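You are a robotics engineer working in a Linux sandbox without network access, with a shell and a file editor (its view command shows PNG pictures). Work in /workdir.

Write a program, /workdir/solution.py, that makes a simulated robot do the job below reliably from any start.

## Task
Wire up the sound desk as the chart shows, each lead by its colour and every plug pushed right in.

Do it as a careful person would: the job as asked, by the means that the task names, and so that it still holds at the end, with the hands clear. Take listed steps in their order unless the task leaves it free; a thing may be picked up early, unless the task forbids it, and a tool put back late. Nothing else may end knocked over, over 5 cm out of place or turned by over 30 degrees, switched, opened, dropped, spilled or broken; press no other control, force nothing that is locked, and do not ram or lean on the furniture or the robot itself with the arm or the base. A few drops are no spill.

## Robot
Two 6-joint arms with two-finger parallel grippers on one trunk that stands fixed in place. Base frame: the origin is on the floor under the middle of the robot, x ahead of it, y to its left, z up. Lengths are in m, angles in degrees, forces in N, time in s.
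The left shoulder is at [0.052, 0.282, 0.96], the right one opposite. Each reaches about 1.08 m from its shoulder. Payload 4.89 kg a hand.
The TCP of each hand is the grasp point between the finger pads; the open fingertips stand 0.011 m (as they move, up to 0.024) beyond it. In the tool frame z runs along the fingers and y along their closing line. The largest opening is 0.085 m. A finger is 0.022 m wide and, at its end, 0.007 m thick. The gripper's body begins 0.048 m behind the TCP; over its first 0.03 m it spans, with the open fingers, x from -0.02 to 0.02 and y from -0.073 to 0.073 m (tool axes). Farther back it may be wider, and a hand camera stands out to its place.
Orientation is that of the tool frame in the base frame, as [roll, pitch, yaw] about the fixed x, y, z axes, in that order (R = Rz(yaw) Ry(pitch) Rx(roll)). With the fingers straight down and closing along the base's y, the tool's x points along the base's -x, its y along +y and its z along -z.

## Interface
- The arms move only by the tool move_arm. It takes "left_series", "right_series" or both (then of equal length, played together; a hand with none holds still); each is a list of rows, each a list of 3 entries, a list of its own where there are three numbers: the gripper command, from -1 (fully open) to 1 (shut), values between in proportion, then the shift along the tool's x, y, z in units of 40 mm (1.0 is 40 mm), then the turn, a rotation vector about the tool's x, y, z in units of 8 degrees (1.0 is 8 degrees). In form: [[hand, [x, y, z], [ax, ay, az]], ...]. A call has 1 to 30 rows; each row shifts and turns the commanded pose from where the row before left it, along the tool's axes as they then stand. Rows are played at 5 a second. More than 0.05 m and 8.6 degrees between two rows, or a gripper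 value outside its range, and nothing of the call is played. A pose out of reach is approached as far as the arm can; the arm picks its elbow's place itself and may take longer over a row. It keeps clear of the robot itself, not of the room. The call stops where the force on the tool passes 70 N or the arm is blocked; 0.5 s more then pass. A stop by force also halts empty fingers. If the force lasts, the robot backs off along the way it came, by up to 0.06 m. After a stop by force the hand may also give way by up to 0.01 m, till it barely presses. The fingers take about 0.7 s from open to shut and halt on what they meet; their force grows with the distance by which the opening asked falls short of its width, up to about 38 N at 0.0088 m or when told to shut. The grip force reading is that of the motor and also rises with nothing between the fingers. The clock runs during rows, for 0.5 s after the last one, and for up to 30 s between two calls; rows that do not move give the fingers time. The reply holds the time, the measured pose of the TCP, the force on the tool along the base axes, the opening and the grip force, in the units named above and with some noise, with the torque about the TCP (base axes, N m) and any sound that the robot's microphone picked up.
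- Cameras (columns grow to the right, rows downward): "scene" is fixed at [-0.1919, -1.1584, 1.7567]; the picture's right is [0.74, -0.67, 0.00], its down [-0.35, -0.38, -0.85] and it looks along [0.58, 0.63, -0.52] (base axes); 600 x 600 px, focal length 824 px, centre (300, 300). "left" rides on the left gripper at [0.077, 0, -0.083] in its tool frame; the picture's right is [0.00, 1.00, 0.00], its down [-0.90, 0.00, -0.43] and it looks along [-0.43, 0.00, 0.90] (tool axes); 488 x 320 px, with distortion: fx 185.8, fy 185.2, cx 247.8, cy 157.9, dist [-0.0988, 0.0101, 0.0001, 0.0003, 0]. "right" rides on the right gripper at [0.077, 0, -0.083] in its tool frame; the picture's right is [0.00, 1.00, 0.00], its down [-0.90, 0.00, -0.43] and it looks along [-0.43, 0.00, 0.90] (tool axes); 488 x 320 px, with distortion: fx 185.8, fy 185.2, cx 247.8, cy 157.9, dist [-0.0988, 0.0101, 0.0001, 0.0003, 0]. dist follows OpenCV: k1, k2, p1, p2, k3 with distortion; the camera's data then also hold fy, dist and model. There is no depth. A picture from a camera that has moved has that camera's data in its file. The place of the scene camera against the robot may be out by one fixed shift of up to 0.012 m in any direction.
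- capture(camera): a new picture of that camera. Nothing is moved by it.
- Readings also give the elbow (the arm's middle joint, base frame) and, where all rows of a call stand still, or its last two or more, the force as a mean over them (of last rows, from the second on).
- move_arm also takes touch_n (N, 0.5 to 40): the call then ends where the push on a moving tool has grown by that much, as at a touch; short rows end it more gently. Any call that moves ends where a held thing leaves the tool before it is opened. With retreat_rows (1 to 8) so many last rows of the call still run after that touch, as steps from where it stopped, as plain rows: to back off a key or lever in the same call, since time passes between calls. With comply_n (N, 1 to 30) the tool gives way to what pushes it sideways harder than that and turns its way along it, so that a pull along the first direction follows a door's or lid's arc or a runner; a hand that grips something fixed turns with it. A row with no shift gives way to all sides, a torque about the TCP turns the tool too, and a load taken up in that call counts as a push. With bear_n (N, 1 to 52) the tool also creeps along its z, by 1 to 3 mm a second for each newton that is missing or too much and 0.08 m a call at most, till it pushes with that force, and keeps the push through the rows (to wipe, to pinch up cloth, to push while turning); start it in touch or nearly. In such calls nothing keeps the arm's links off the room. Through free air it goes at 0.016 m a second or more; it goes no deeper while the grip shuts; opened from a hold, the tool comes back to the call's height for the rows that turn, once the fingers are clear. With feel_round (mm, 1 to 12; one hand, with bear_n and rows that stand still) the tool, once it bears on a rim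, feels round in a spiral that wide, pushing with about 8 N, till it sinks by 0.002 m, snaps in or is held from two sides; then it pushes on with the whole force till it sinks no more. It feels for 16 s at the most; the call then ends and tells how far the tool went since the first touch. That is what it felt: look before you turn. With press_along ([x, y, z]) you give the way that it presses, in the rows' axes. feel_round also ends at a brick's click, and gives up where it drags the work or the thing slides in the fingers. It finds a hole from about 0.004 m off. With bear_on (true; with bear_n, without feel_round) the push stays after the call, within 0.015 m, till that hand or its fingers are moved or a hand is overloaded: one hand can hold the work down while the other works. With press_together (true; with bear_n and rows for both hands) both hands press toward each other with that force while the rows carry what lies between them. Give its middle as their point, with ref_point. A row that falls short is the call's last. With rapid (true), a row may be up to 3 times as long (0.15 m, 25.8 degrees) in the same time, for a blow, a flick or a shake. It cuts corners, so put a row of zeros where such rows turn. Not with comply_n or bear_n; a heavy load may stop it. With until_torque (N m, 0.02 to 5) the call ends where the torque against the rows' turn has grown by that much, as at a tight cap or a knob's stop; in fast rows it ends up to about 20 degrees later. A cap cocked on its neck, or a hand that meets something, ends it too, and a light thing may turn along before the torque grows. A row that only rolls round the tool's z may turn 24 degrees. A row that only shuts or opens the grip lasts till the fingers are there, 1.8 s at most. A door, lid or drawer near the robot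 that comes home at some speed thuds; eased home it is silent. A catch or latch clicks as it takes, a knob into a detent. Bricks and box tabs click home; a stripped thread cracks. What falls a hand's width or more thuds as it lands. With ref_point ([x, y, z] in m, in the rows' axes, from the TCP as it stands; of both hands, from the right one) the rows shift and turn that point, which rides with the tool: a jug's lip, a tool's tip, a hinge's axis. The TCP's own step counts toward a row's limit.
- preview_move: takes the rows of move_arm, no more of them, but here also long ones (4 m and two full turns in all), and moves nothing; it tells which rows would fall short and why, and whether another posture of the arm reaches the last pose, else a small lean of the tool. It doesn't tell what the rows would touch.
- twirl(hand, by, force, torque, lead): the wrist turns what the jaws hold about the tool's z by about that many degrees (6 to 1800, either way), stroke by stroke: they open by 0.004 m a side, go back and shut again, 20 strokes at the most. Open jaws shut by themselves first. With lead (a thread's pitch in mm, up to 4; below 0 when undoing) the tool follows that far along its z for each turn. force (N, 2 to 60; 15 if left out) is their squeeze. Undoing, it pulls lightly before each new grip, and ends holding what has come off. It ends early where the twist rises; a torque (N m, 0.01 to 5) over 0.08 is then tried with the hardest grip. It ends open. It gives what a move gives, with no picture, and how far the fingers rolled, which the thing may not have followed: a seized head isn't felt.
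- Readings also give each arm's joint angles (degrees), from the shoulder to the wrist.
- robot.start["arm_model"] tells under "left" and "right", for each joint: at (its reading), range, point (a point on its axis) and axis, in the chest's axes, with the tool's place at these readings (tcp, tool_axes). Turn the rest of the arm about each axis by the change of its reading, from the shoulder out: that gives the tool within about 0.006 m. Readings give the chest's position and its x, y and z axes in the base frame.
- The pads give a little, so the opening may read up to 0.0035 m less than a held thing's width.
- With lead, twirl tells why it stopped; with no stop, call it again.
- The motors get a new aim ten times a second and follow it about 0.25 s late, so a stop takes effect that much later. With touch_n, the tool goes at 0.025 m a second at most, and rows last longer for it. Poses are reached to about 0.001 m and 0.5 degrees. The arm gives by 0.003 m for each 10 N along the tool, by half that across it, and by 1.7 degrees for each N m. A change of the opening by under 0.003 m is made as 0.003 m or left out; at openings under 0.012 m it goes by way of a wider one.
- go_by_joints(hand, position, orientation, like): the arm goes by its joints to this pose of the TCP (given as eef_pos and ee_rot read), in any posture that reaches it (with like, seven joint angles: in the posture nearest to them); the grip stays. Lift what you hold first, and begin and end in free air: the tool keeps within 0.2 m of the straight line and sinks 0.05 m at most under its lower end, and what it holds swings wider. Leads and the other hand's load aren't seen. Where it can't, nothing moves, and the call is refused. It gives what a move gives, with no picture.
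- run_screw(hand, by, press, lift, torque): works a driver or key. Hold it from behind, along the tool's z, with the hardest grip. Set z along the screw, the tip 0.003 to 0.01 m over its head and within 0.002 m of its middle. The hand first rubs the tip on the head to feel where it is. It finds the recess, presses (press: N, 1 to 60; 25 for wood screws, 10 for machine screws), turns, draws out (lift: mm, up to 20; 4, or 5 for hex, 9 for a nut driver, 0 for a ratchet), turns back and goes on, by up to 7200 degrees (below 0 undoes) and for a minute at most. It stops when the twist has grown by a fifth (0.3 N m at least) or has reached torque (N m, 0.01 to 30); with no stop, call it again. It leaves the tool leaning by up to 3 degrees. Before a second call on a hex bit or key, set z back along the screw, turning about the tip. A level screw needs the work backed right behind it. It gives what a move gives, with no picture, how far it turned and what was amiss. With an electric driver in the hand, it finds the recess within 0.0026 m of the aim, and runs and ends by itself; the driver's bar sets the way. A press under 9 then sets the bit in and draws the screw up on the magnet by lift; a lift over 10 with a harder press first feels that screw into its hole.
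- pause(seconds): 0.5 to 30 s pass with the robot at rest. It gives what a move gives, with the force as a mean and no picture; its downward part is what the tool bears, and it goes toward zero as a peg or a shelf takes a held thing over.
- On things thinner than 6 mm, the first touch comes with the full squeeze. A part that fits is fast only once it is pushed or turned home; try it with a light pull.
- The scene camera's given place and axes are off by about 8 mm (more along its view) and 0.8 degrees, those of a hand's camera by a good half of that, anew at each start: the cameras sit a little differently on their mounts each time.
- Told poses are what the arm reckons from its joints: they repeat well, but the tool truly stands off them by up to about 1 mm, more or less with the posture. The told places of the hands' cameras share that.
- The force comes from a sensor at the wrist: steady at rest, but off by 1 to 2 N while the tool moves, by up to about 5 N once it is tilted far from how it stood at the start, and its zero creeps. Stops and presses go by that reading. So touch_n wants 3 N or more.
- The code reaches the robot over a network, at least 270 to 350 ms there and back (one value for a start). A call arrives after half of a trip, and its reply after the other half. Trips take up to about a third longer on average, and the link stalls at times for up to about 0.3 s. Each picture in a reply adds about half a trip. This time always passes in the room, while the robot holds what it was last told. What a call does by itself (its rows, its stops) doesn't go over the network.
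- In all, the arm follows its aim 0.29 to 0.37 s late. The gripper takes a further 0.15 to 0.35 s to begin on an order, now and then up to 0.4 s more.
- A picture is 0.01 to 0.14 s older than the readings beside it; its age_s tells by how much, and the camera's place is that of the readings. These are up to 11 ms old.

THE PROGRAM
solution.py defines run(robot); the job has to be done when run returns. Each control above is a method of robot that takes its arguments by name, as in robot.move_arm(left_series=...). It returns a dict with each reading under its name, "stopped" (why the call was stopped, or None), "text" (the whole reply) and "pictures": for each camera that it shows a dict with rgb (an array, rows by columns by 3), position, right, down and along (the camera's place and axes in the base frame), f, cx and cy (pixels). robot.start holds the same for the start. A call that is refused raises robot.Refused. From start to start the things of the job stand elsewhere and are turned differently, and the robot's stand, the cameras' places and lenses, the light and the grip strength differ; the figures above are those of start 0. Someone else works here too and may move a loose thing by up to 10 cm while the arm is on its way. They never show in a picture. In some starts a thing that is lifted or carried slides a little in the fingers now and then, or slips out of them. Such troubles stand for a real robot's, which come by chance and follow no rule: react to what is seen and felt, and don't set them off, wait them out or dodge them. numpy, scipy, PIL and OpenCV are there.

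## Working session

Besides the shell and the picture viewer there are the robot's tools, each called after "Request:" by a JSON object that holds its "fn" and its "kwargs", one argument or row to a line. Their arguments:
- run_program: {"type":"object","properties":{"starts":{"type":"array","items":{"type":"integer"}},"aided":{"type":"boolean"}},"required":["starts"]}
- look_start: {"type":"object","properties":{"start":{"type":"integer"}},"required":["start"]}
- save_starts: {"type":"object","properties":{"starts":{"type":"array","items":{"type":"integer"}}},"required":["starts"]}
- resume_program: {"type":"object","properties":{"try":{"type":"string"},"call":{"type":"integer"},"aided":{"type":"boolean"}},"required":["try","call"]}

Start 0 reads:
clock: 0.0
left_eef_pos: [0.4962, 0.2604, 1.1026]
left_ee_rot: [180.0, 0.1, -180.0]
left_contact_force: [0.0, 0.0, 0.0]
left_moment: [0.0, 0.0, 0.0]
left_width: 0.0853
left_finger_force: 0.1
left_joint angles: [3.3, -6.2, 0.0, 101.7, 95.6, 90.0, 3.3]
left_elbow: [0.0139, 0.416, 1.3829]
right_eef_pos: [0.5245, -0.1973, 1.1096]
right_ee_rot: [180.0, -0.1, -179.9]
right_contact_force: [0.0, 0.0, 0.0]
right_moment: [0.0, 0.0, 0.0]
right_width: 0.0853
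right_finger_force: 0.0
right_joint angles: [10.6, 0.9, 0.0, 93.9, 94.8, 90.0, 10.5]
right_elbow: [0.0648, -0.412, 1.3851]
chest position: [-0.0002, -0.0001, 0.9599]
chest axes: [[1.0, 0.0, 0.0], [0.0, 1.0, 0.0], [0.0, 0.0, 1.0]]
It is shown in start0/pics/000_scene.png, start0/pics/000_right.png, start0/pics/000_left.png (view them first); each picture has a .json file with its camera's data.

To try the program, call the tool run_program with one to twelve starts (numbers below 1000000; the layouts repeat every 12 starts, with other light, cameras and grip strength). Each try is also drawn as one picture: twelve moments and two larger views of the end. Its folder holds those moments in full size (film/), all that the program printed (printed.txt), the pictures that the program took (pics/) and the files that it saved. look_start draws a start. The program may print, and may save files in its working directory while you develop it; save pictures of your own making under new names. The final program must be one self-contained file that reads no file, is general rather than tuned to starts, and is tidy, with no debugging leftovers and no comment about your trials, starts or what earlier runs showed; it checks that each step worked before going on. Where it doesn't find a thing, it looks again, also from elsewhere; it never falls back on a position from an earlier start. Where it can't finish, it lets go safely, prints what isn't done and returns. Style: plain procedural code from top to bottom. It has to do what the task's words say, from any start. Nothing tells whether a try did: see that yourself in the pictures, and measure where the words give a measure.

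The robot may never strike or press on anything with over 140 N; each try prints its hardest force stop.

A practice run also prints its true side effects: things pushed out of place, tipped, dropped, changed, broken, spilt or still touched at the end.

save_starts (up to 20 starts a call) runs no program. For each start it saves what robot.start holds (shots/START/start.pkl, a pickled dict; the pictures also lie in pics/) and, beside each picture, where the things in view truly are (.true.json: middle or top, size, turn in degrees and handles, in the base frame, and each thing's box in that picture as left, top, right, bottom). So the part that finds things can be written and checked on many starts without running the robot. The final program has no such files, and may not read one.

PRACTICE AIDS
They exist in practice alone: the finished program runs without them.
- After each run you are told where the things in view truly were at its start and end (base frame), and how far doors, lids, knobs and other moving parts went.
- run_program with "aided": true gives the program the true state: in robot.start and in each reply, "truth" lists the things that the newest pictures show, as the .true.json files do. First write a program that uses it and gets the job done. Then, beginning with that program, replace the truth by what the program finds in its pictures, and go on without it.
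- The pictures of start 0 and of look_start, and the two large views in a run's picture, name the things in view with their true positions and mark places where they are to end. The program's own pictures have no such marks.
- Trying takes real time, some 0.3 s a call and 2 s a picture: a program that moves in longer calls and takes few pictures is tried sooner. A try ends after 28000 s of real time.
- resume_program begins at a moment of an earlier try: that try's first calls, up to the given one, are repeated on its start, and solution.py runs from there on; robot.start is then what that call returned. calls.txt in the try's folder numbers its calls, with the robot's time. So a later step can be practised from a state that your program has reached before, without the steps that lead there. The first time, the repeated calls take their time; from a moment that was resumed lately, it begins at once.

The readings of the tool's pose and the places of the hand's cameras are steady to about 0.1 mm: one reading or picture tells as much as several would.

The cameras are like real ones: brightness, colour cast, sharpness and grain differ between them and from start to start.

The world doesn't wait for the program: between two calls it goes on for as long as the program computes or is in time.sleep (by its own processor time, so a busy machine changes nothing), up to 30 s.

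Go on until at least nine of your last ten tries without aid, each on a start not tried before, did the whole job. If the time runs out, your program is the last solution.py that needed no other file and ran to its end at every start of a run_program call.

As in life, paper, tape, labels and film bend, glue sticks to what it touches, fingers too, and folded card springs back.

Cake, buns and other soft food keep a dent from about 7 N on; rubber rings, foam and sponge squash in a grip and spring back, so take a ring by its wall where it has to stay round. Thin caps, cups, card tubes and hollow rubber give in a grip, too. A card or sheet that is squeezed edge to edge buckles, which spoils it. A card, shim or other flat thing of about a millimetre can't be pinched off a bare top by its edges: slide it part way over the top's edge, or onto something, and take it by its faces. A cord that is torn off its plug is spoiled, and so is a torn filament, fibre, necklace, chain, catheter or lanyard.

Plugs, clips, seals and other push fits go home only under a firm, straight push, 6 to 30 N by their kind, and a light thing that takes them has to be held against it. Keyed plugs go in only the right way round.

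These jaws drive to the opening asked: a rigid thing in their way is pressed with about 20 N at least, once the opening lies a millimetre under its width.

```bash
cd /workdir; ls -laR . | head -50; cat start0/pics/*.json; python3 -c "import cv2, scipy, numpy; print(cv2.__version__, scipy.__version__, numpy.__version__)"; nproc; free -g
```

```text
.:
total 16
drwxr-xr-x  4 agent agent 4096 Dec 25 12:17 .
drwxr-xr-x 22 root  root  4096 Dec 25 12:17 ..
drwxr-xr-x  2 agent agent 4096 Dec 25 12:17 pics
drwxr-xr-x  3 agent agent 4096 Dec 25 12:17 start0

./pics:
total 8
drwxr-xr-x 2 agent agent 4096 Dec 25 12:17 .
drwxr-xr-x 4 agent agent 4096 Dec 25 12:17 ..

./start0:
total 12
drwxr-xr-x 3 agent agent 4096 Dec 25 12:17 .
drwxr-xr-x 4 agent agent 4096 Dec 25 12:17 ..
drwxr-xr-x 2 agent agent 4096 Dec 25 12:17 pics

./start0/pics:
total 948
drwxr-xr-x 2 agent agent   4096 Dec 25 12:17 .
drwxr-xr-x 3 agent agent   4096 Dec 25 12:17 ..
-rw-r--r-- 1 agent agent    273 Jan  1  1970 000_left.json
-rw-r--r-- 1 agent agent 240588 Jan  1  1970 000_left.png
-rw-r--r-- 1 agent agent    272 Jan  1  1970 000_right.json
-rw-r--r-- 1 agent agent 251250 Jan  1  1970 000_right.png
-rw-r--r-- 1 agent agent    198 Jan  1  1970 000_scene.json
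-rw-r--r-- 1 agent agent 451322 Jan  1  1970 000_scene.png
{"position": [0.42, 0.2612, 1.1856], "right": [0.0006, 1.0, -0.0005], "down": [0.9025, -0.0003, 0.4307], "along": [0.4307, -0.0007, -0.9025], "f": 185.8, "cx": 247.8, "cy": 157.9, "fy": 185.2, "dist": [-0.0988, 0.0101, 0.0001, 0.0003, 0], "model": "radial", "age_s": 0.028}{"position": [0.448, -0.1972, 1.1925], "right": [-0.0001, 1.0, -0.0011], "down": [0.9034, 0.0005, 0.429], "along": [0.429, -0.001, -0.9034], "f": 185.8, "cx": 247.8, "cy": 157.9, "fy": 185.2, "dist": [-0.0988, 0.0101, 0.0001, 0.0003, 0], "model": "radial", "age_s": 0.022}{"position": [-0.1919, -1.1584, 1.7567], "right": [0.7381, -0.6747, 0.0], "down": [-0.3501, -0.383, -0.8548], "along": [0.5767, 0.631, -0.5189], "f": 824.2, "cx": 300.0, "cy": 300.0, "age_s": 0.057}4.12.0 1.16.1 2.3.5
2
               total        used        free      shared  buff/cache   available
Mem:               3           0           3           0           0           3
Swap:              0           0           0
```

View /workdir/start0/pics/000_scene.png

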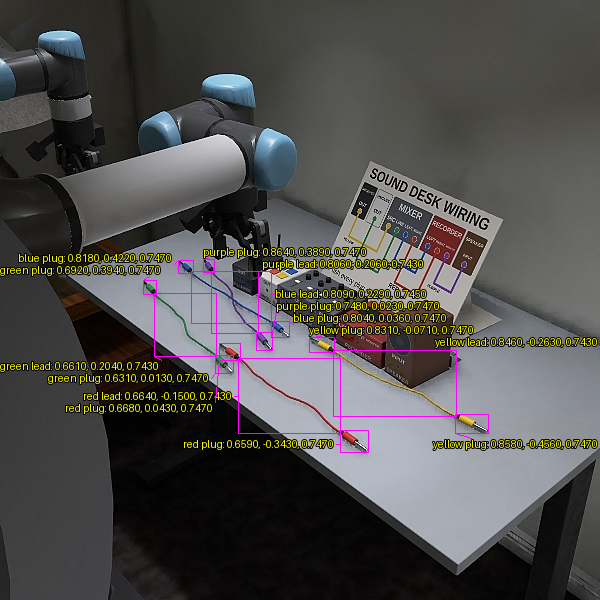

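View /workdir/start0/pics/000_right.png

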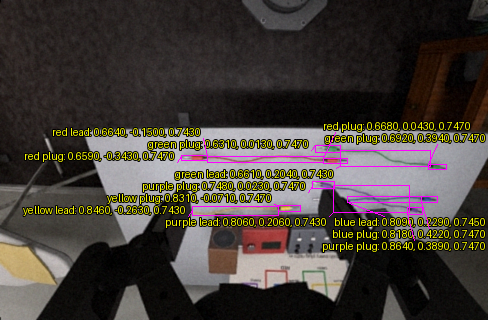

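View /workdir/start0/pics/000_left.png

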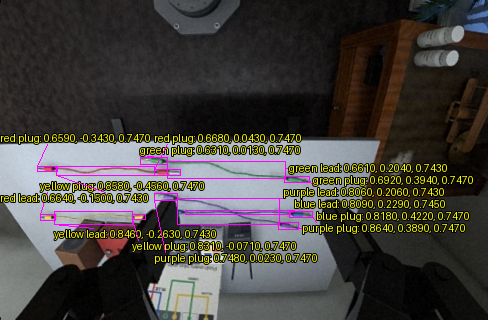

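Request:
{"fn": "save_starts", "kwargs": {
  "starts": [0,1,2,3,4,5,6,7,8,9,10,11]
}}

```text
shots/0: start.pkl, pics/000_scene.true.json, pics/000_right.true.json, pics/000_left.true.json
shots/1: start.pkl, pics/000_scene.true.json, pics/000_right.true.json, pics/000_left.true.json
shots/2: start.pkl, pics/000_scene.true.json, pics/000_right.true.json, pics/000_left.true.json
shots/3: start.pkl, pics/000_scene.true.json, pics/000_right.true.json, pics/000_left.true.json
shots/4: start.pkl, pics/000_scene.true.json, pics/000_right.true.json, pics/000_left.true.json
shots/5: start.pkl, pics/000_scene.true.json, pics/000_right.true.json, pics/000_left.true.json
shots/6: start.pkl, pics/000_scene.true.json, pics/000_right.true.json, pics/000_left.true.json
shots/7: start.pkl, pics/000_scene.true.json, pics/000_right.true.json, pics/000_left.true.json
shots/8: start.pkl, pics/000_scene.true.json, pics/000_right.true.json, pics/000_left.true.json
shots/9: start.pkl, pics/000_scene.true.json, pics/000_right.true.json, pics/000_left.true.json
shots/10: start.pkl, pics/000_scene.true.json, pics/000_right.true.json, pics/000_left.true.json
shots/11: start.pkl, pics/000_scene.true.json, pics/000_right.true.json, pics/000_left.true.json
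```

```bash
cd /workdir; ls -R shots/0; cat shots/0/pics/000_scene.true.json; echo; python3 -c "
import pickle
s=pickle.load(open('shots/0/start.pkl','rb'))
for k,v in s.items():
    if k=='pictures':
        for c,p in v.items(): print(c,{a:(b if a!='rgb' else b.shape) for a,b in p.items()})
    else: print(k,repr(v))
"
```

```text
shots/0:
pics
start.pkl

shots/0/pics:
000_left.json
000_left.png
000_left.true.json
000_right.json
000_right.png
000_right.true.json
000_scene.json
000_scene.png
000_scene.true.json
{"time_s": 0.0, "things": [{"name": "yellow lead", "centre": [0.846, -0.263, 0.743], "corners": [[0.833, -0.104, 0.747], [0.833, -0.104, 0.747], [0.856, -0.423, 0.747], [0.856, -0.423, 0.747]], "top_z": 0.747, "box": [333, 350, 456, 416]}, {"name": "yellow plug", "centre": [0.831, -0.071, 0.747], "size": [0.014, 0.014, 0.07], "yaw": 5.0, "tilt": 90, "foot_top_z": [0.739, 0.755], "box": [309, 337, 334, 352]}, {"name": "yellow plug", "centre": [0.858, -0.456, 0.747], "size": [0.014, 0.014, 0.07], "yaw": -177.0, "tilt": 90, "foot_top_z": [0.739, 0.755], "box": [455, 414, 488, 433]}, {"name": "green lead", "centre": [0.661, 0.204, 0.743], "corners": [[0.687, 0.362, 0.747], [0.636, 0.046, 0.747], [0.636, 0.046, 0.747], [0.687, 0.362, 0.747]], "top_z": 0.747, "box": [154, 293, 216, 356]}, {"name": "green plug", "centre": [0.692, 0.394, 0.747], "size": [0.014, 0.014, 0.07], "yaw": -6.0, "tilt": 90, "foot_top_z": [0.74, 0.754], "box": [143, 280, 156, 294]}, {"name": "green plug", "centre": [0.631, 0.013, 0.747], "size": [0.014, 0.014, 0.07], "yaw": 130.0, "tilt": 90, "foot_top_z": [0.74, 0.754], "box": [215, 355, 233, 373]}, {"name": "blue lead", "centre": [0.809, 0.229, 0.745], "corners": [[0.814, 0.39, 0.747], [0.814, 0.39, 0.747], [0.809, 0.069, 0.747], [0.809, 0.069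, 0.747]], "top_z": 0.749, "box": [191, 271, 271, 323]}, {"name": "blue plug", "centre": [0.818, 0.422, 0.747], "size": [0.014, 0.014, 0.07], "yaw": 173.0, "tilt": 90, "foot_top_z": [0.737, 0.756], "box": [178, 260, 193, 273]}, {"name": "blue plug", "centre": [0.804, 0.036, 0.747], "size": [0.014, 0.014, 0.07], "yaw": -8.0, "tilt": 90, "foot_top_z": [0.737, 0.756], "box": [271, 321, 289, 337]}, {"name": "red lead", "centre": [0.664, -0.15, 0.743], "corners": [[0.667, 0.01, 0.747], [0.667, 0.01, 0.747], [0.659, -0.31, 0.747], [0.659, -0.31, 0.747]], "top_z": 0.747, "box": [238, 358, 340, 433]}, {"name": "red plug", "centre": [0.668, 0.043, 0.747], "size": [0.014, 0.014, 0.07], "yaw": -1.0, "tilt": 90, "foot_top_z": [0.739, 0.755], "box": [219, 343, 240, 360]}, {"name": "red plug", "centre": [0.659, -0.343, 0.747], "size": [0.014, 0.014, 0.07], "yaw": 178.0, "tilt": 90, "foot_top_z": [0.739, 0.755], "box": [340, 430, 368, 452]}, {"name": "purple lead", "centre": [0.806, 0.206, 0.743], "corners": [[0.855, 0.358, 0.747], [0.756, 0.054, 0.747], [0.756, 0.054, 0.747], [0.855, 0.358, 0.747]], "top_z": 0.747, "box": [211, 271, 258, 333]}, {"name": "purple plug", "centre": [0.864, 0.389, 0.747], "size": [0.014, 0.014, 0.07], "yaw": -17.0, "tilt": 90, "foot_top_z": [0.739, 0.755], "box": [203, 259, 214, 272]}, {"name": "purple plug", "centre": [0.748, 0.023, 0.747], "size": [0.014, 0.014, 0.07], "yaw": 165.0, "tilt": 90, "foot_top_z": [0.739, 0.755], "box": [256, 332, 272, 350]}]}
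stopped None
text 'clock: 0.0\nleft_eef_pos: [0.4962, 0.2604, 1.1026]\nleft_ee_rot: [180.0, 0.1, -180.0]\nleft_contact_force: [0.0, 0.0, 0.0]\nleft_moment: [0.0, 0.0, 0.0]\nleft_width: 0.0853\nleft_finger_force: 0.1\nleft_joint angles: [3.3, -6.2, 0.0, 101.7, 95.6, 90.0, 3.3]\nleft_elbow: [0.0139, 0.416, 1.3829]\nright_eef_pos: [0.5245, -0.1973, 1.1096]\nright_ee_rot: [180.0, -0.1, -179.9]\nright_contact_force: [0.0, 0.0, 0.0]\nright_moment: [0.0, 0.0, 0.0]\nright_width: 0.0853\nright_finger_force: 0.0\nright_joint angles: [10.6, 0.9, 0.0, 93.9, 94.8, 90.0, 10.5]\nright_elbow: [0.0648, -0.412, 1.3851]\nchest position: [-0.0002, -0.0001, 0.9599]\nchest axes: [[1.0, 0.0, 0.0], [0.0, 1.0, 0.0], [0.0, 0.0, 1.0]]'
clock 0.0
left_eef_pos [0.4962, 0.2604, 1.1026]
left_ee_rot [180.0, 0.1, -180.0]
left_contact_force [0.0, 0.0, 0.0]
left_moment [0.0, 0.0, 0.0]
left_width 0.0853
left_finger_force 0.1
left_joint angles [3.3, -6.2, 0.0, 101.7, 95.6, 90.0, 3.3]
left_elbow [0.0139, 0.416, 1.3829]
right_eef_pos [0.5245, -0.1973, 1.1096]
right_ee_rot [180.0, -0.1, -179.9]
right_contact_force [0.0, 0.0, 0.0]
right_moment [0.0, 0.0, 0.0]
right_width 0.0853
right_finger_force 0.0
right_joint angles [10.6, 0.9, 0.0, 93.9, 94.8, 90.0, 10.5]
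right_elbow [0.0648, -0.412, 1.3851]
chest position [-0.0002, -0.0001, 0.9599]
chest axes [[1.0, 0.0, 0.0], [0.0, 1.0, 0.0], [0.0, 0.0, 1.0]]
scene {'position': array([-0.1919, -1.1584,  1.7567]), 'right': array([ 0.7381, -0.6747,  0.    ]), 'down': array([-0.3501, -0.383 , -0.8548]), 'along': array([ 0.5767,  0.631 , -0.5189]), 'f': 824.2, 'cx': 300.0, 'cy': 300.0, 'age_s': 0.057, 'rgb': (600, 600, 3)}
right {'position': array([ 0.448 , -0.1972,  1.1925]), 'right': array([-1.0e-04,  1.0e+00, -1.1e-03]), 'down': array([9.034e-01, 5.000e-04, 4.290e-01]), 'along': array([ 0.429 , -0.001 , -0.9034]), 'f': 185.8, 'cx': 247.8, 'cy': 157.9, 'fy': 185.2, 'dist': array([-0.0988,  0.0101,  0.0001,  0.0003,  0.    ]), 'model': 'radial', 'age_s': 0.022, 'rgb': (320, 488, 3)}
left {'position': array([0.42  , 0.2612, 1.1856]), 'right': array([ 6.e-04,  1.e+00, -5.e-04]), 'down': array([ 9.025e-01, -3.000e-04,  4.307e-01]), 'along': array([ 4.307e-01, -7.000e-04, -9.025e-01]), 'f': 185.8, 'cx': 247.8, 'cy': 157.9, 'fy': 185.2, 'dist': array([-0.0988,  0.0101,  0.0001,  0.0003,  0.    ]), 'model': 'radial', 'age_s': 0.028, 'rgb': (320, 488, 3)}
arm_model {'left': {'at': [3.32, -6.16, 0.0, 101.74, 95.64, 89.99, 3.34], 'range': [[-170.0, 170.0], [-95.0, 112.0], [0.0, 0.0], [2.0, 164.0], [-66.0, 273.0], [-170.0, 170.0], [-175.0, 175.0]], 'point': [[0.06, 0.42, 0.0], [0.052, 0.2822, 0.0], [0.052, 0.2822, 0.0], [0.0141, 0.4156, 0.4225], [0.4036, 0.3931, 0.3844], [0.3962, 0.2663, 0.3844], [0.4962, 0.2605, 0.2845]], 'axis': [[0.0, 0.0, -1.0], [0.0579, 0.9983, 0.0], [0.0, 0.0, 0.0], [0.0579, 0.9983, 0.0], [-0.0579, -0.9983, 0.0], [0.9983, -0.0579, 0.001], [-0.001, 0.0002, 1.0]], 'slides': [False, False, False, False, False, False, False], 'tcp': [0.4963, 0.2604, 0.1425], 'tool_axes': [[-1.0, -0.0004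, -0.001], [-0.0004, 1.0, -0.0002], [0.001, -0.0002, -1.0]]}, 'right': {'at': [10.55, 0.93, 0.0, 93.92, 94.78, 90.01, 10.49], 'range': [[-170.0, 170.0], [-95.0, 112.0], [0.0, 0.0], [2.0, 164.0], [-66.0, 273.0], [-170.0, 170.0], [-175.0, 175.0]], 'point': [[0.06, -0.42, 0.0], [0.0347, -0.2843, 0.0], [0.0347, -0.2843, 0.0], [0.0655, -0.4119, 0.4249], [0.4495, -0.3403, 0.3918], [0.4262, -0.2155, 0.3918], [0.5244, -0.1972, 0.2917]], 'axis': [[0.0, 0.0, 1.0], [-0.1832, 0.9831, 0.0], [0.0, 0.0, 0.0], [-0.1832, 0.9831, 0.0], [0.1832, -0.9831, 0.0], [-0.9831, -0.1832, 0.0012], [-0.0012, -0.0003, -1.0]], 'slides': [False, False, False, False, False, False, False], 'tcp': [0.5243, -0.1972, 0.1497], 'tool_axes': [[-1.0, -0.0011, 0.0012], [-0.0011, 1.0, -0.0003], [-0.0012, -0.0003, -1.0]]}}
```

```bash
cd /workdir; mkdir -p v; python3 -c "
import pickle,cv2,numpy as np
ims=[]
for i in range(12):
    s=pickle.load(open(f'shots/{i}/start.pkl','rb'))
    ims.append(s['pictures']['scene']['rgb'][:,:,::-1])
    print(i,s['pictures']['scene']['position'],s['left_eef_pos'],s['right_eef_pos'])
for j in range(2):
    cv2.imwrite(f'v/m{j}.png',np.vstack([np.hstack(ims[6*j:6*j+3]),np.hstack(ims[6*j+3:6*j+6])]))
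cv2.imwrite('v/z0.png',cv2.resize(ims[0][140:480,130:530],None,fx=3.5,fy=3.5,interpolation=cv2.INTER_CUBIC))
"
```

```text
0 [-0.1919 -1.1584  1.7567] [0.4962, 0.2604, 1.1026] [0.5245, -0.1973, 1.1096]
1 [-0.3099  1.0916  1.5898] [0.6596, 0.3219, 1.0695] [0.6341, -0.3019, 1.0729]
2 [0.4527 1.2115 2.0484] [0.6167, 0.217, 1.0407] [0.6896, -0.1989, 1.0131]
3 [-0.0541 -0.9065  1.2391] [0.512, 0.3714, 1.1048] [0.5492, -0.1133, 1.078]
4 [0.2266 0.6467 1.2083] [0.5166, 0.2169, 1.0656] [0.6354, -0.2357, 1.0547]
5 [ 0.1145 -0.6625  1.209 ] [0.5068, 0.2399, 1.0756] [0.5282, -0.1885, 1.0126]
6 [0.2524 0.6927 1.2591] [0.5051, 0.2427, 1.0969] [0.5795, -0.2087, 1.0445]
7 [-0.359  -1.2531  1.3766] [0.6185, 0.251, 1.1146] [0.5345, -0.169, 1.0614]
8 [-0.0097 -0.9768  1.434 ] [0.6164, 0.3613, 1.0388] [0.5603, -0.2511, 1.1059]
9 [0.0841 0.6456 1.1505] [0.6183, 0.3315, 1.0136] [0.5321, -0.1761, 1.0265]
10 [0.1766 0.8323 1.1021] [0.5388, 0.3313, 1.0056] [0.5477, -0.1179, 1.079]
11 [0.5716 0.5614 1.5948] [0.5484, 0.1158, 1.0256] [0.5949, -0.3104, 1.0087]
```

View /workdir/v/m0.png

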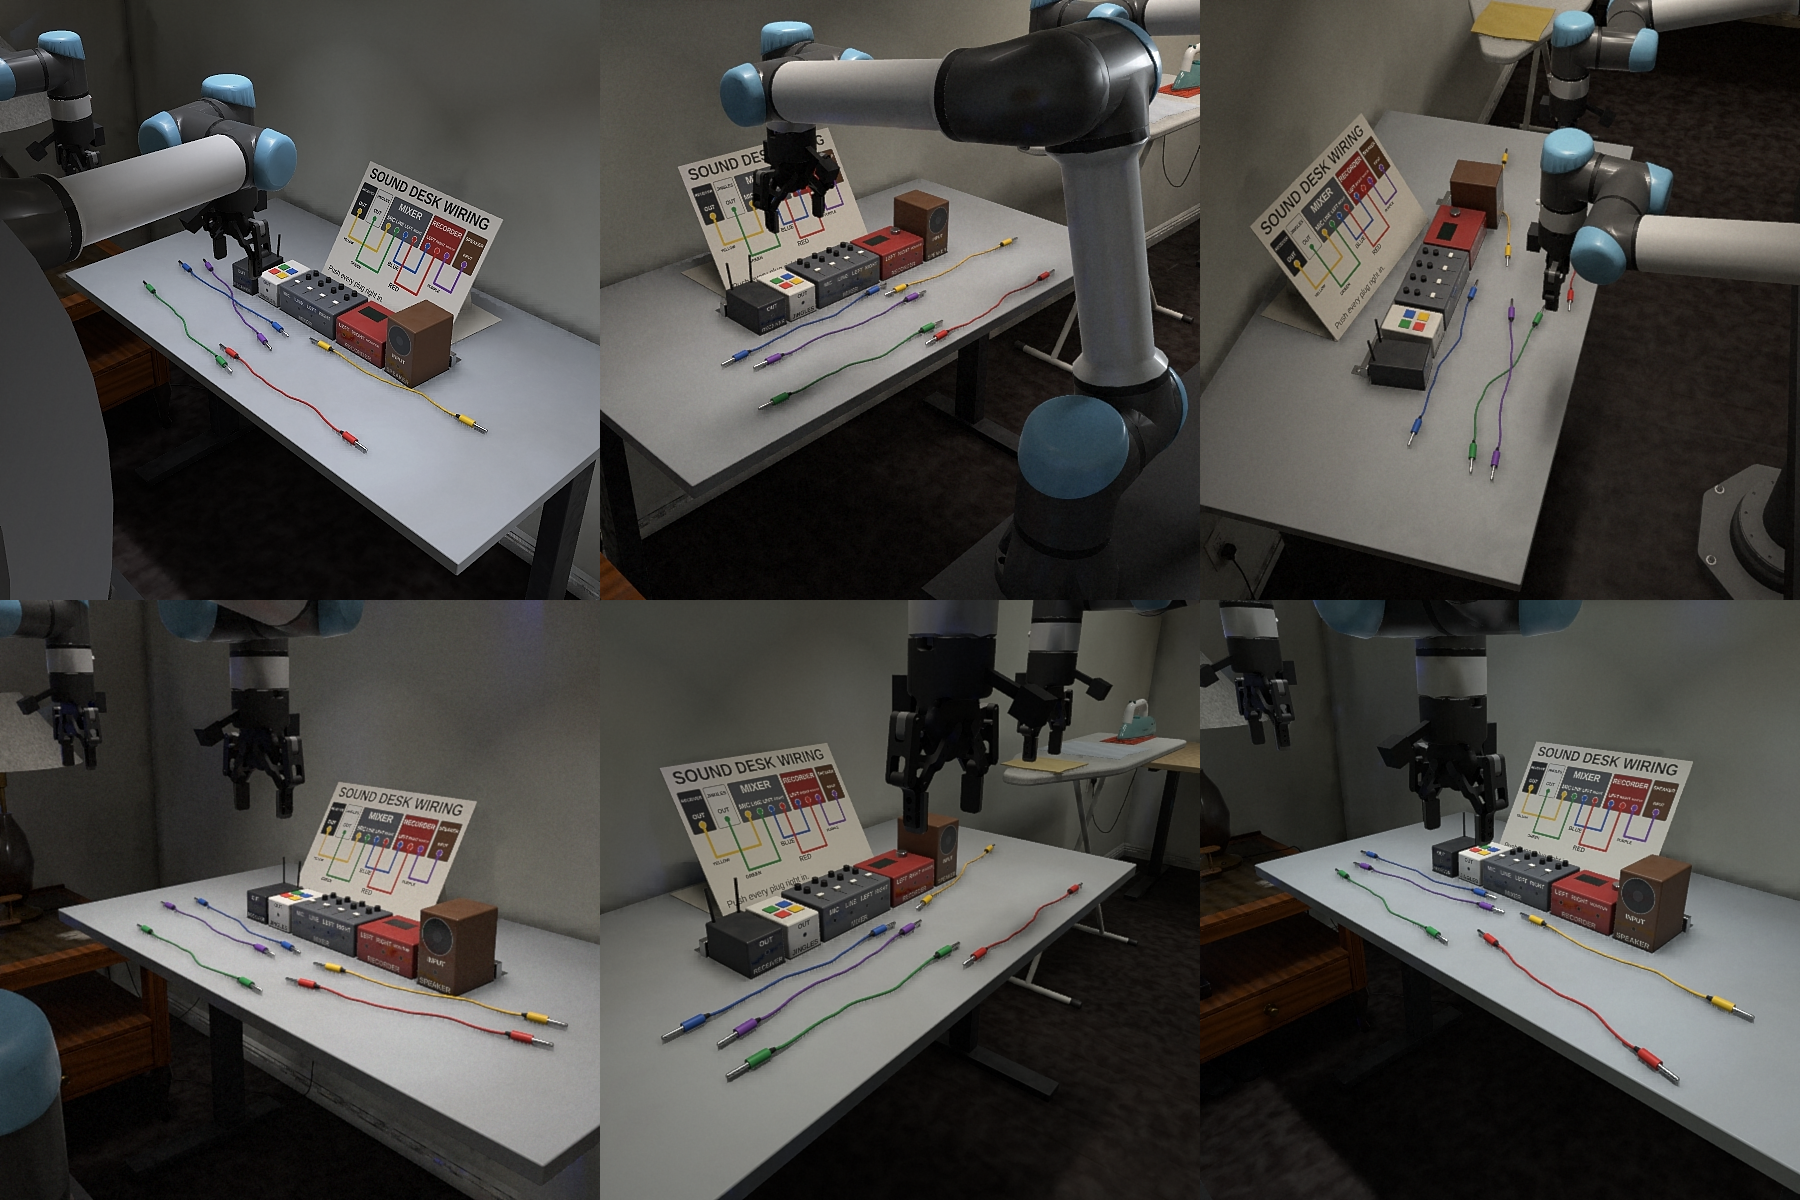

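View /workdir/v/m1.png

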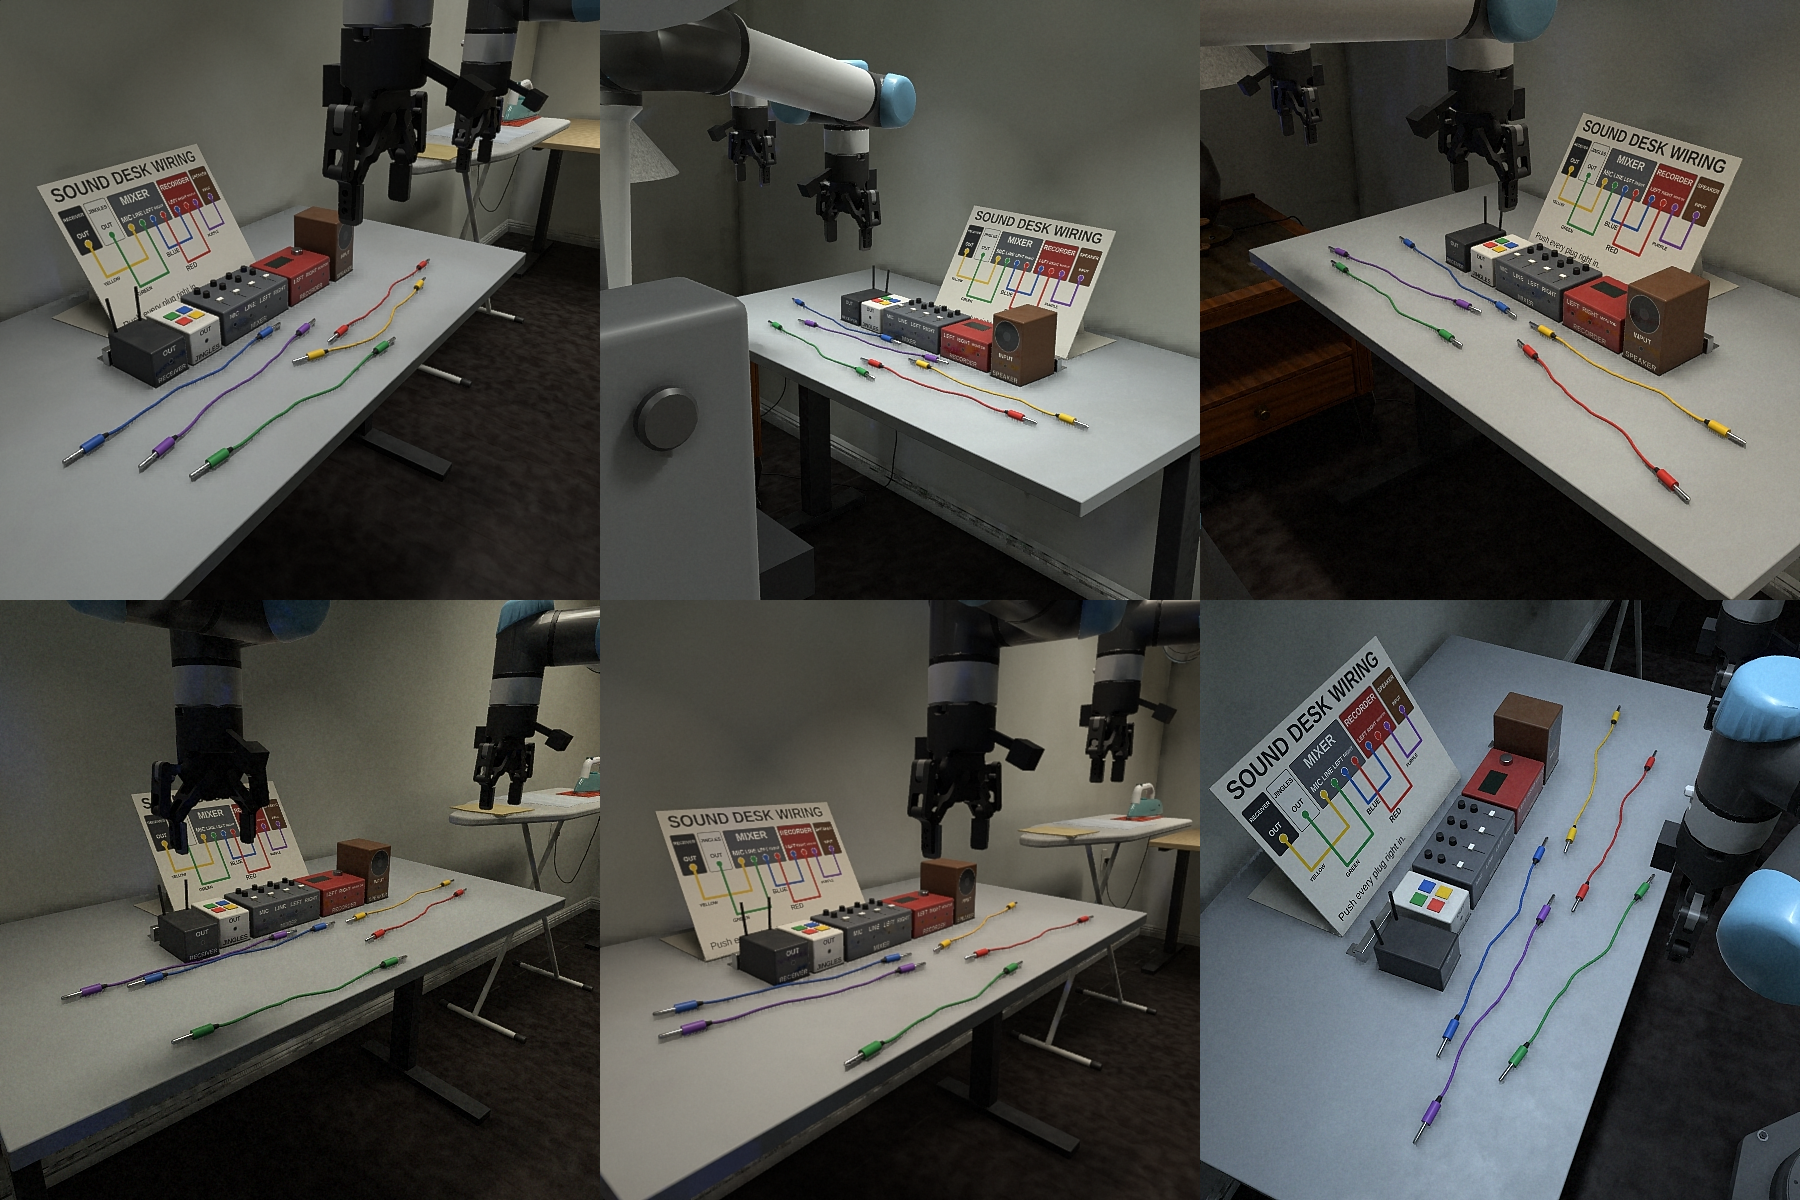

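View /workdir/v/z0.png

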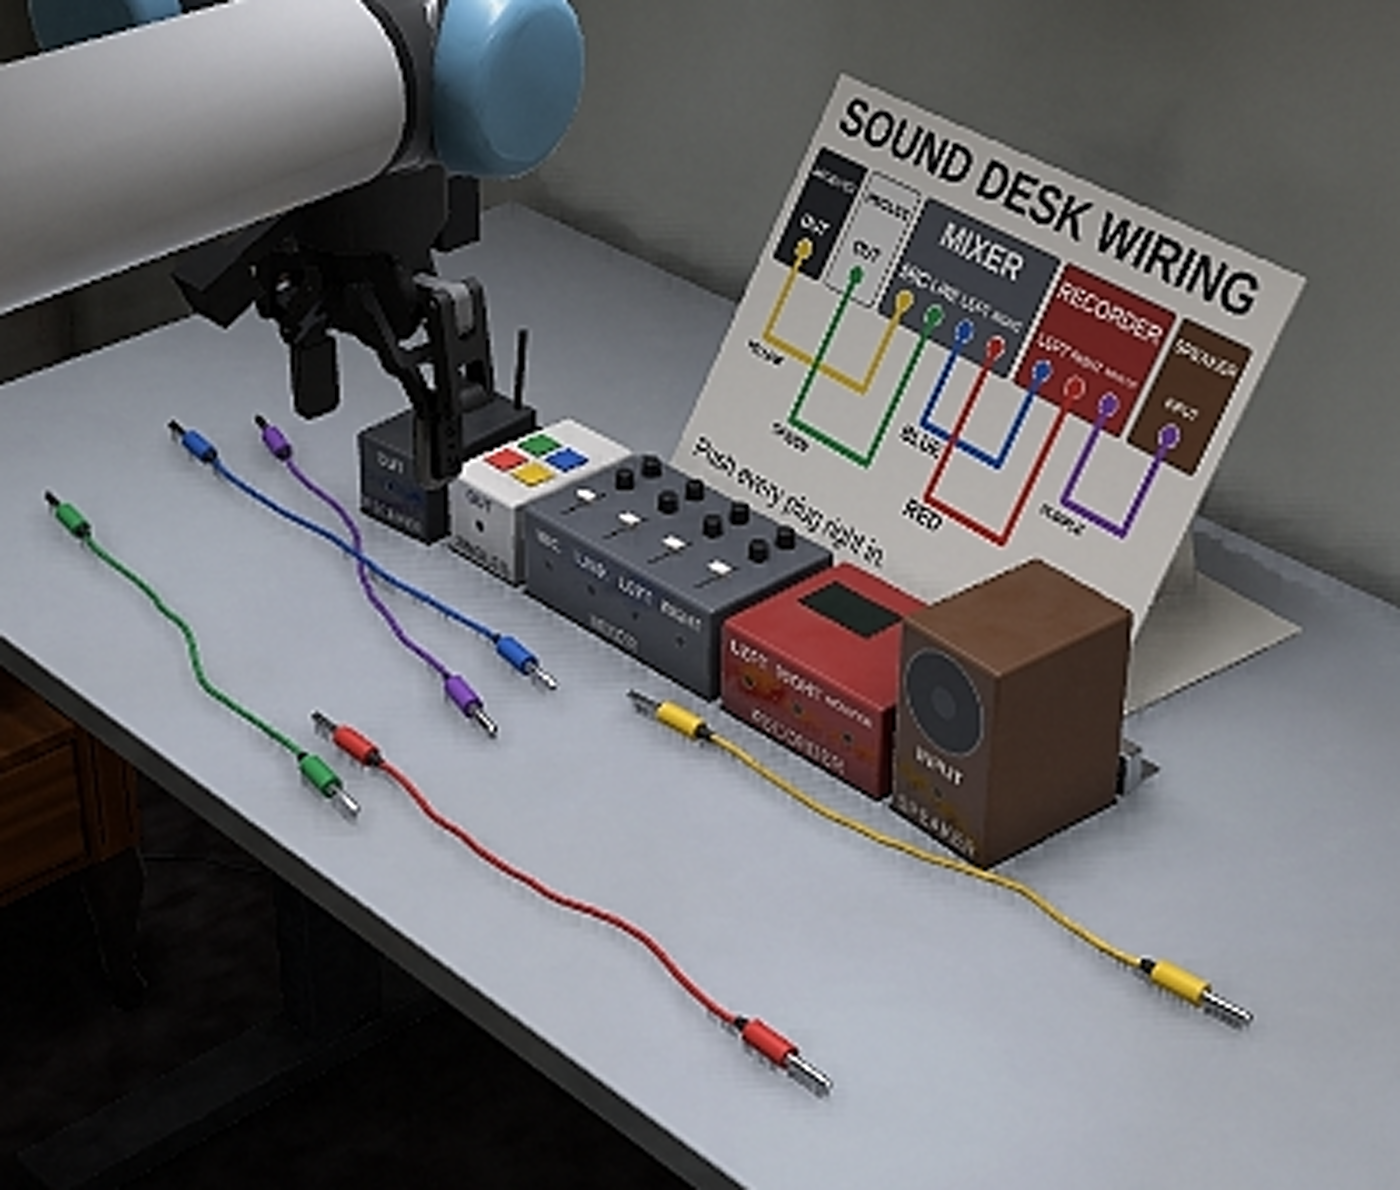

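```bash
cd /workdir; python3 -c "
import json
for i in range(12):
    print('---',i)
    seen={}
    for c in ['scene','left','right']:
        for t in json.load(open(f'shots/{i}/pics/000_{c}.true.json'))['things']:
            seen[(t['name'],tuple(t['centre']))]=t
    for k,t in seen.items():
        if 'lead' in t['name']: continue
        print(t['name'],t['centre'],t.get('yaw'),end=' | ')
    print()
"
python3 -c "
import pickle,cv2,numpy as np
def g(i,c='scene'): return pickle.load(open(f'/workdir/shots/{i}/start.pkl','rb'))['pictures'][c]['rgb'][:,:,::-1]
cv2.imwrite('/workdir/v/z1.png',cv2.resize(g(4)[130:490,40:500],None,fx=3.5,fy=3.5,interpolation=cv2.INTER_CUBIC))
cv2.imwrite('/workdir/v/z2.png',cv2.resize(g(11)[20:560,10:480],None,fx=2.5,fy=2.5,interpolation=cv2.INTER_CUBIC))
cv2.imwrite('/workdir/v/z3.png',np.vstack([np.hstack([g(i,'left'),g(i,'right'),g(i+1,'left'),g(i+1,'right')]) for i in range(0,8,2)]))
"
```

```text
--- 0
yellow plug [0.831, -0.071, 0.747] 5.0 | yellow plug [0.858, -0.456, 0.747] -177.0 | green plug [0.692, 0.394, 0.747] -6.0 | green plug [0.631, 0.013, 0.747] 130.0 | blue plug [0.818, 0.422, 0.747] 173.0 | blue plug [0.804, 0.036, 0.747] -8.0 | red plug [0.668, 0.043, 0.747] -1.0 | red plug [0.659, -0.343, 0.747] 178.0 | purple plug [0.864, 0.389, 0.747] -17.0 | purple plug [0.748, 0.023, 0.747] 165.0 | 
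--- 1
yellow plug [0.805, -0.062, 0.747] -1.0 | yellow plug [0.792, -0.448, 0.747] 178.0 | green plug [0.66, 0.389, 0.747] 1.0 | green plug [0.644, 0.003, 0.747] 137.0 | blue plug [0.823, 0.352, 0.747] -178.0 | blue plug [0.839, -0.033, 0.747] 3.0 | red plug [0.605, 0.027, 0.747] 2.0 | red plug [0.617, -0.359, 0.747] -179.0 | purple plug [0.771, 0.316, 0.747] -1.0 | purple plug [0.757, -0.07, 0.747] 177.0 | studio speaker [0.92, -0.263, 0.808] -90.0 | 
--- 2
yellow plug [0.796, -0.145, 0.747] 0.0 | yellow plug [0.897, -0.51, 0.747] -172.0 | green plug [0.724, 0.397, 0.747] -170.0 | green plug [0.683, 0.022, 0.747] -7.0 | blue plug [0.844, 0.37, 0.747] 179.0 | blue plug [0.84, -0.016, 0.747] 0.0 | red plug [0.629, -0.042, 0.747] 8.0 | red plug [0.682, -0.425, 0.747] -173.0 | purple plug [0.68, 0.402, 0.747] -175.0 | purple plug [0.745, 0.021, 0.747] 13.0 | studio speaker [0.901, -0.265, 0.81] -87.0 | 
--- 3
yellow plug [0.789, 0.013, 0.747] 15.0 | yellow plug [0.884, -0.361, 0.747] -166.0 | green plug [0.649, 0.428, 0.747] 1.0 | green plug [0.634, 0.042, 0.747] 137.0 | blue plug [0.849, 0.521, 0.747] 173.0 | blue plug [0.803, 0.138, 0.747] -6.0 | red plug [0.706, -0.01, 0.747] 17.0 | red plug [0.812, -0.381, 0.747] -165.0 | purple plug [0.775, 0.546, 0.747] -2.0 | purple plug [0.756, 0.161, 0.747] 177.0 | 
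--- 4
yellow plug [0.828, -0.18, 0.747] 12.0 | yellow plug [0.903, -0.559, 0.747] -169.0 | green plug [0.702, 0.339, 0.747] 0.0 | green plug [0.681, -0.046, 0.747] 136.0 | blue plug [0.828, 0.348, 0.747] 178.0 | blue plug [0.815, -0.037, 0.747] -1.0 | red plug [0.632, -0.057, 0.747] 0.0 | red plug [0.626, -0.443, 0.747] 179.0 | purple plug [0.764, 0.311, 0.747] 3.0 | purple plug [0.781, -0.075, 0.747] -178.0 | studio speaker [0.92, -0.313, 0.808] -90.0 | 
--- 5
yellow plug [0.815, -0.078, 0.747] -2.0 | yellow plug [0.795, -0.464, 0.747] 176.0 | green plug [0.688, 0.39, 0.747] -3.0 | green plug [0.646, 0.007, 0.747] 133.0 | blue plug [0.808, 0.458, 0.747] -177.0 | blue plug [0.833, 0.073, 0.747] 4.0 | red plug [0.702, -0.068, 0.747] -12.0 | red plug [0.615, -0.444, 0.747] 166.0 | purple plug [0.75, 0.398, 0.747] 7.0 | purple plug [0.794, 0.015, 0.747] -174.0 | studio speaker [0.92, -0.263, 0.808] -90.0 | 
--- 6
yellow plug [0.721, 0.055, 0.747] -23.0 | yellow plug [0.703, -0.32, 0.747] -172.0 | green plug [0.673, 0.335, 0.747] -1.0 | green plug [0.638, -0.05, 0.747] 169.0 | blue plug [0.827, 0.415, 0.747] -179.0 | blue plug [0.834, 0.029, 0.747] 2.0 | red plug [0.725, -0.038, 0.747] 3.0 | red plug [0.746, -0.423, 0.747] -178.0 | purple plug [0.744, 0.362, 0.747] 7.0 | purple plug [0.787, -0.022, 0.747] -174.0 | studio speaker [0.918, -0.268, 0.808] -87.0 | 
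--- 7
yellow plug [0.789, -0.094, 0.747] 1.0 | yellow plug [0.791, -0.48, 0.747] 180.0 | green plug [0.71, 0.322, 0.747] -4.0 | green plug [0.665, -0.061, 0.747] 133.0 | blue plug [0.867, 0.444, 0.747] 166.0 | blue plug [0.844, 0.059, 0.747] 5.0 | red plug [0.717, -0.024, 0.747] 3.0 | red plug [0.735, -0.409, 0.747] -178.0 | purple plug [0.779, 0.283, 0.747] 7.0 | purple plug [0.83, -0.1, 0.747] -174.0 | 
--- 8
yellow plug [0.819, -0.079, 0.747] 0.0 | yellow plug [0.816, -0.465, 0.747] 179.0 | green plug [0.681, 0.389, 0.747] 3.0 | green plug [0.679, 0.003, 0.747] 139.0 | blue plug [0.857, 0.405, 0.747] 174.0 | blue plug [0.818, 0.021, 0.747] -5.0 | red plug [0.755, -0.113, 0.747] -12.0 | red plug [0.672, -0.49, 0.747] 167.0 | purple plug [0.718, 0.459, 0.747] 9.0 | purple plug [0.773, 0.077, 0.747] -172.0 | wireless receiver [0.921, 0.24, 0.802] -90.0 | 
--- 9
yellow plug [0.805, -0.124, 0.747] 5.0 | yellow plug [0.835, -0.509, 0.747] -176.0 | green plug [0.634, 0.369, 0.747] 0.0 | green plug [0.61, -0.017, 0.747] 136.0 | blue plug [0.822, 0.352, 0.747] 178.0 | blue plug [0.816, -0.034, 0.747] 0.0 | red plug [0.71, -0.08, 0.747] 9.0 | red plug [0.764, -0.463, 0.747] -173.0 | purple plug [0.849, 0.445, 0.747] -2.0 | purple plug [0.833, 0.059, 0.747] 177.0 | wireless receiver [0.9, 0.234, 0.802] -90.0 | 
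--- 10
yellow plug [0.786, 0.027, 0.747] 11.0 | yellow plug [0.853, -0.353, 0.747] -171.0 | green plug [0.605, 0.417, 0.747] 6.0 | green plug [0.623, 0.032, 0.747] 142.0 | blue plug [0.892, 0.516, 0.747] 167.0 | blue plug [0.807, 0.139, 0.747] -12.0 | red plug [0.707, 0.021, 0.747] -6.0 | red plug [0.662, -0.362, 0.747] 173.0 | purple plug [0.823, 0.539, 0.747] -10.0 | purple plug [0.754, 0.159, 0.747] 169.0 | wireless receiver [0.92, 0.33, 0.802] -90.0 | 
--- 11
yellow plug [0.77, -0.201, 0.747] 5.0 | yellow plug [0.8, -0.586, 0.747] -176.0 | green plug [0.699, 0.229, 0.747] -9.0 | green plug [0.615, -0.147, 0.747] 127.0 | blue plug [0.802, 0.231, 0.747] -180.0 | blue plug [0.808, -0.155, 0.747] 1.0 | red plug [0.71, -0.085, 0.747] -2.0 | red plug [0.691, -0.47, 0.747] 177.0 | purple plug [0.773, 0.349, 0.747] -2.0 | purple plug [0.753, -0.036, 0.747] 176.0 | studio speaker [0.92, -0.363, 0.808] -90.0 | 
```

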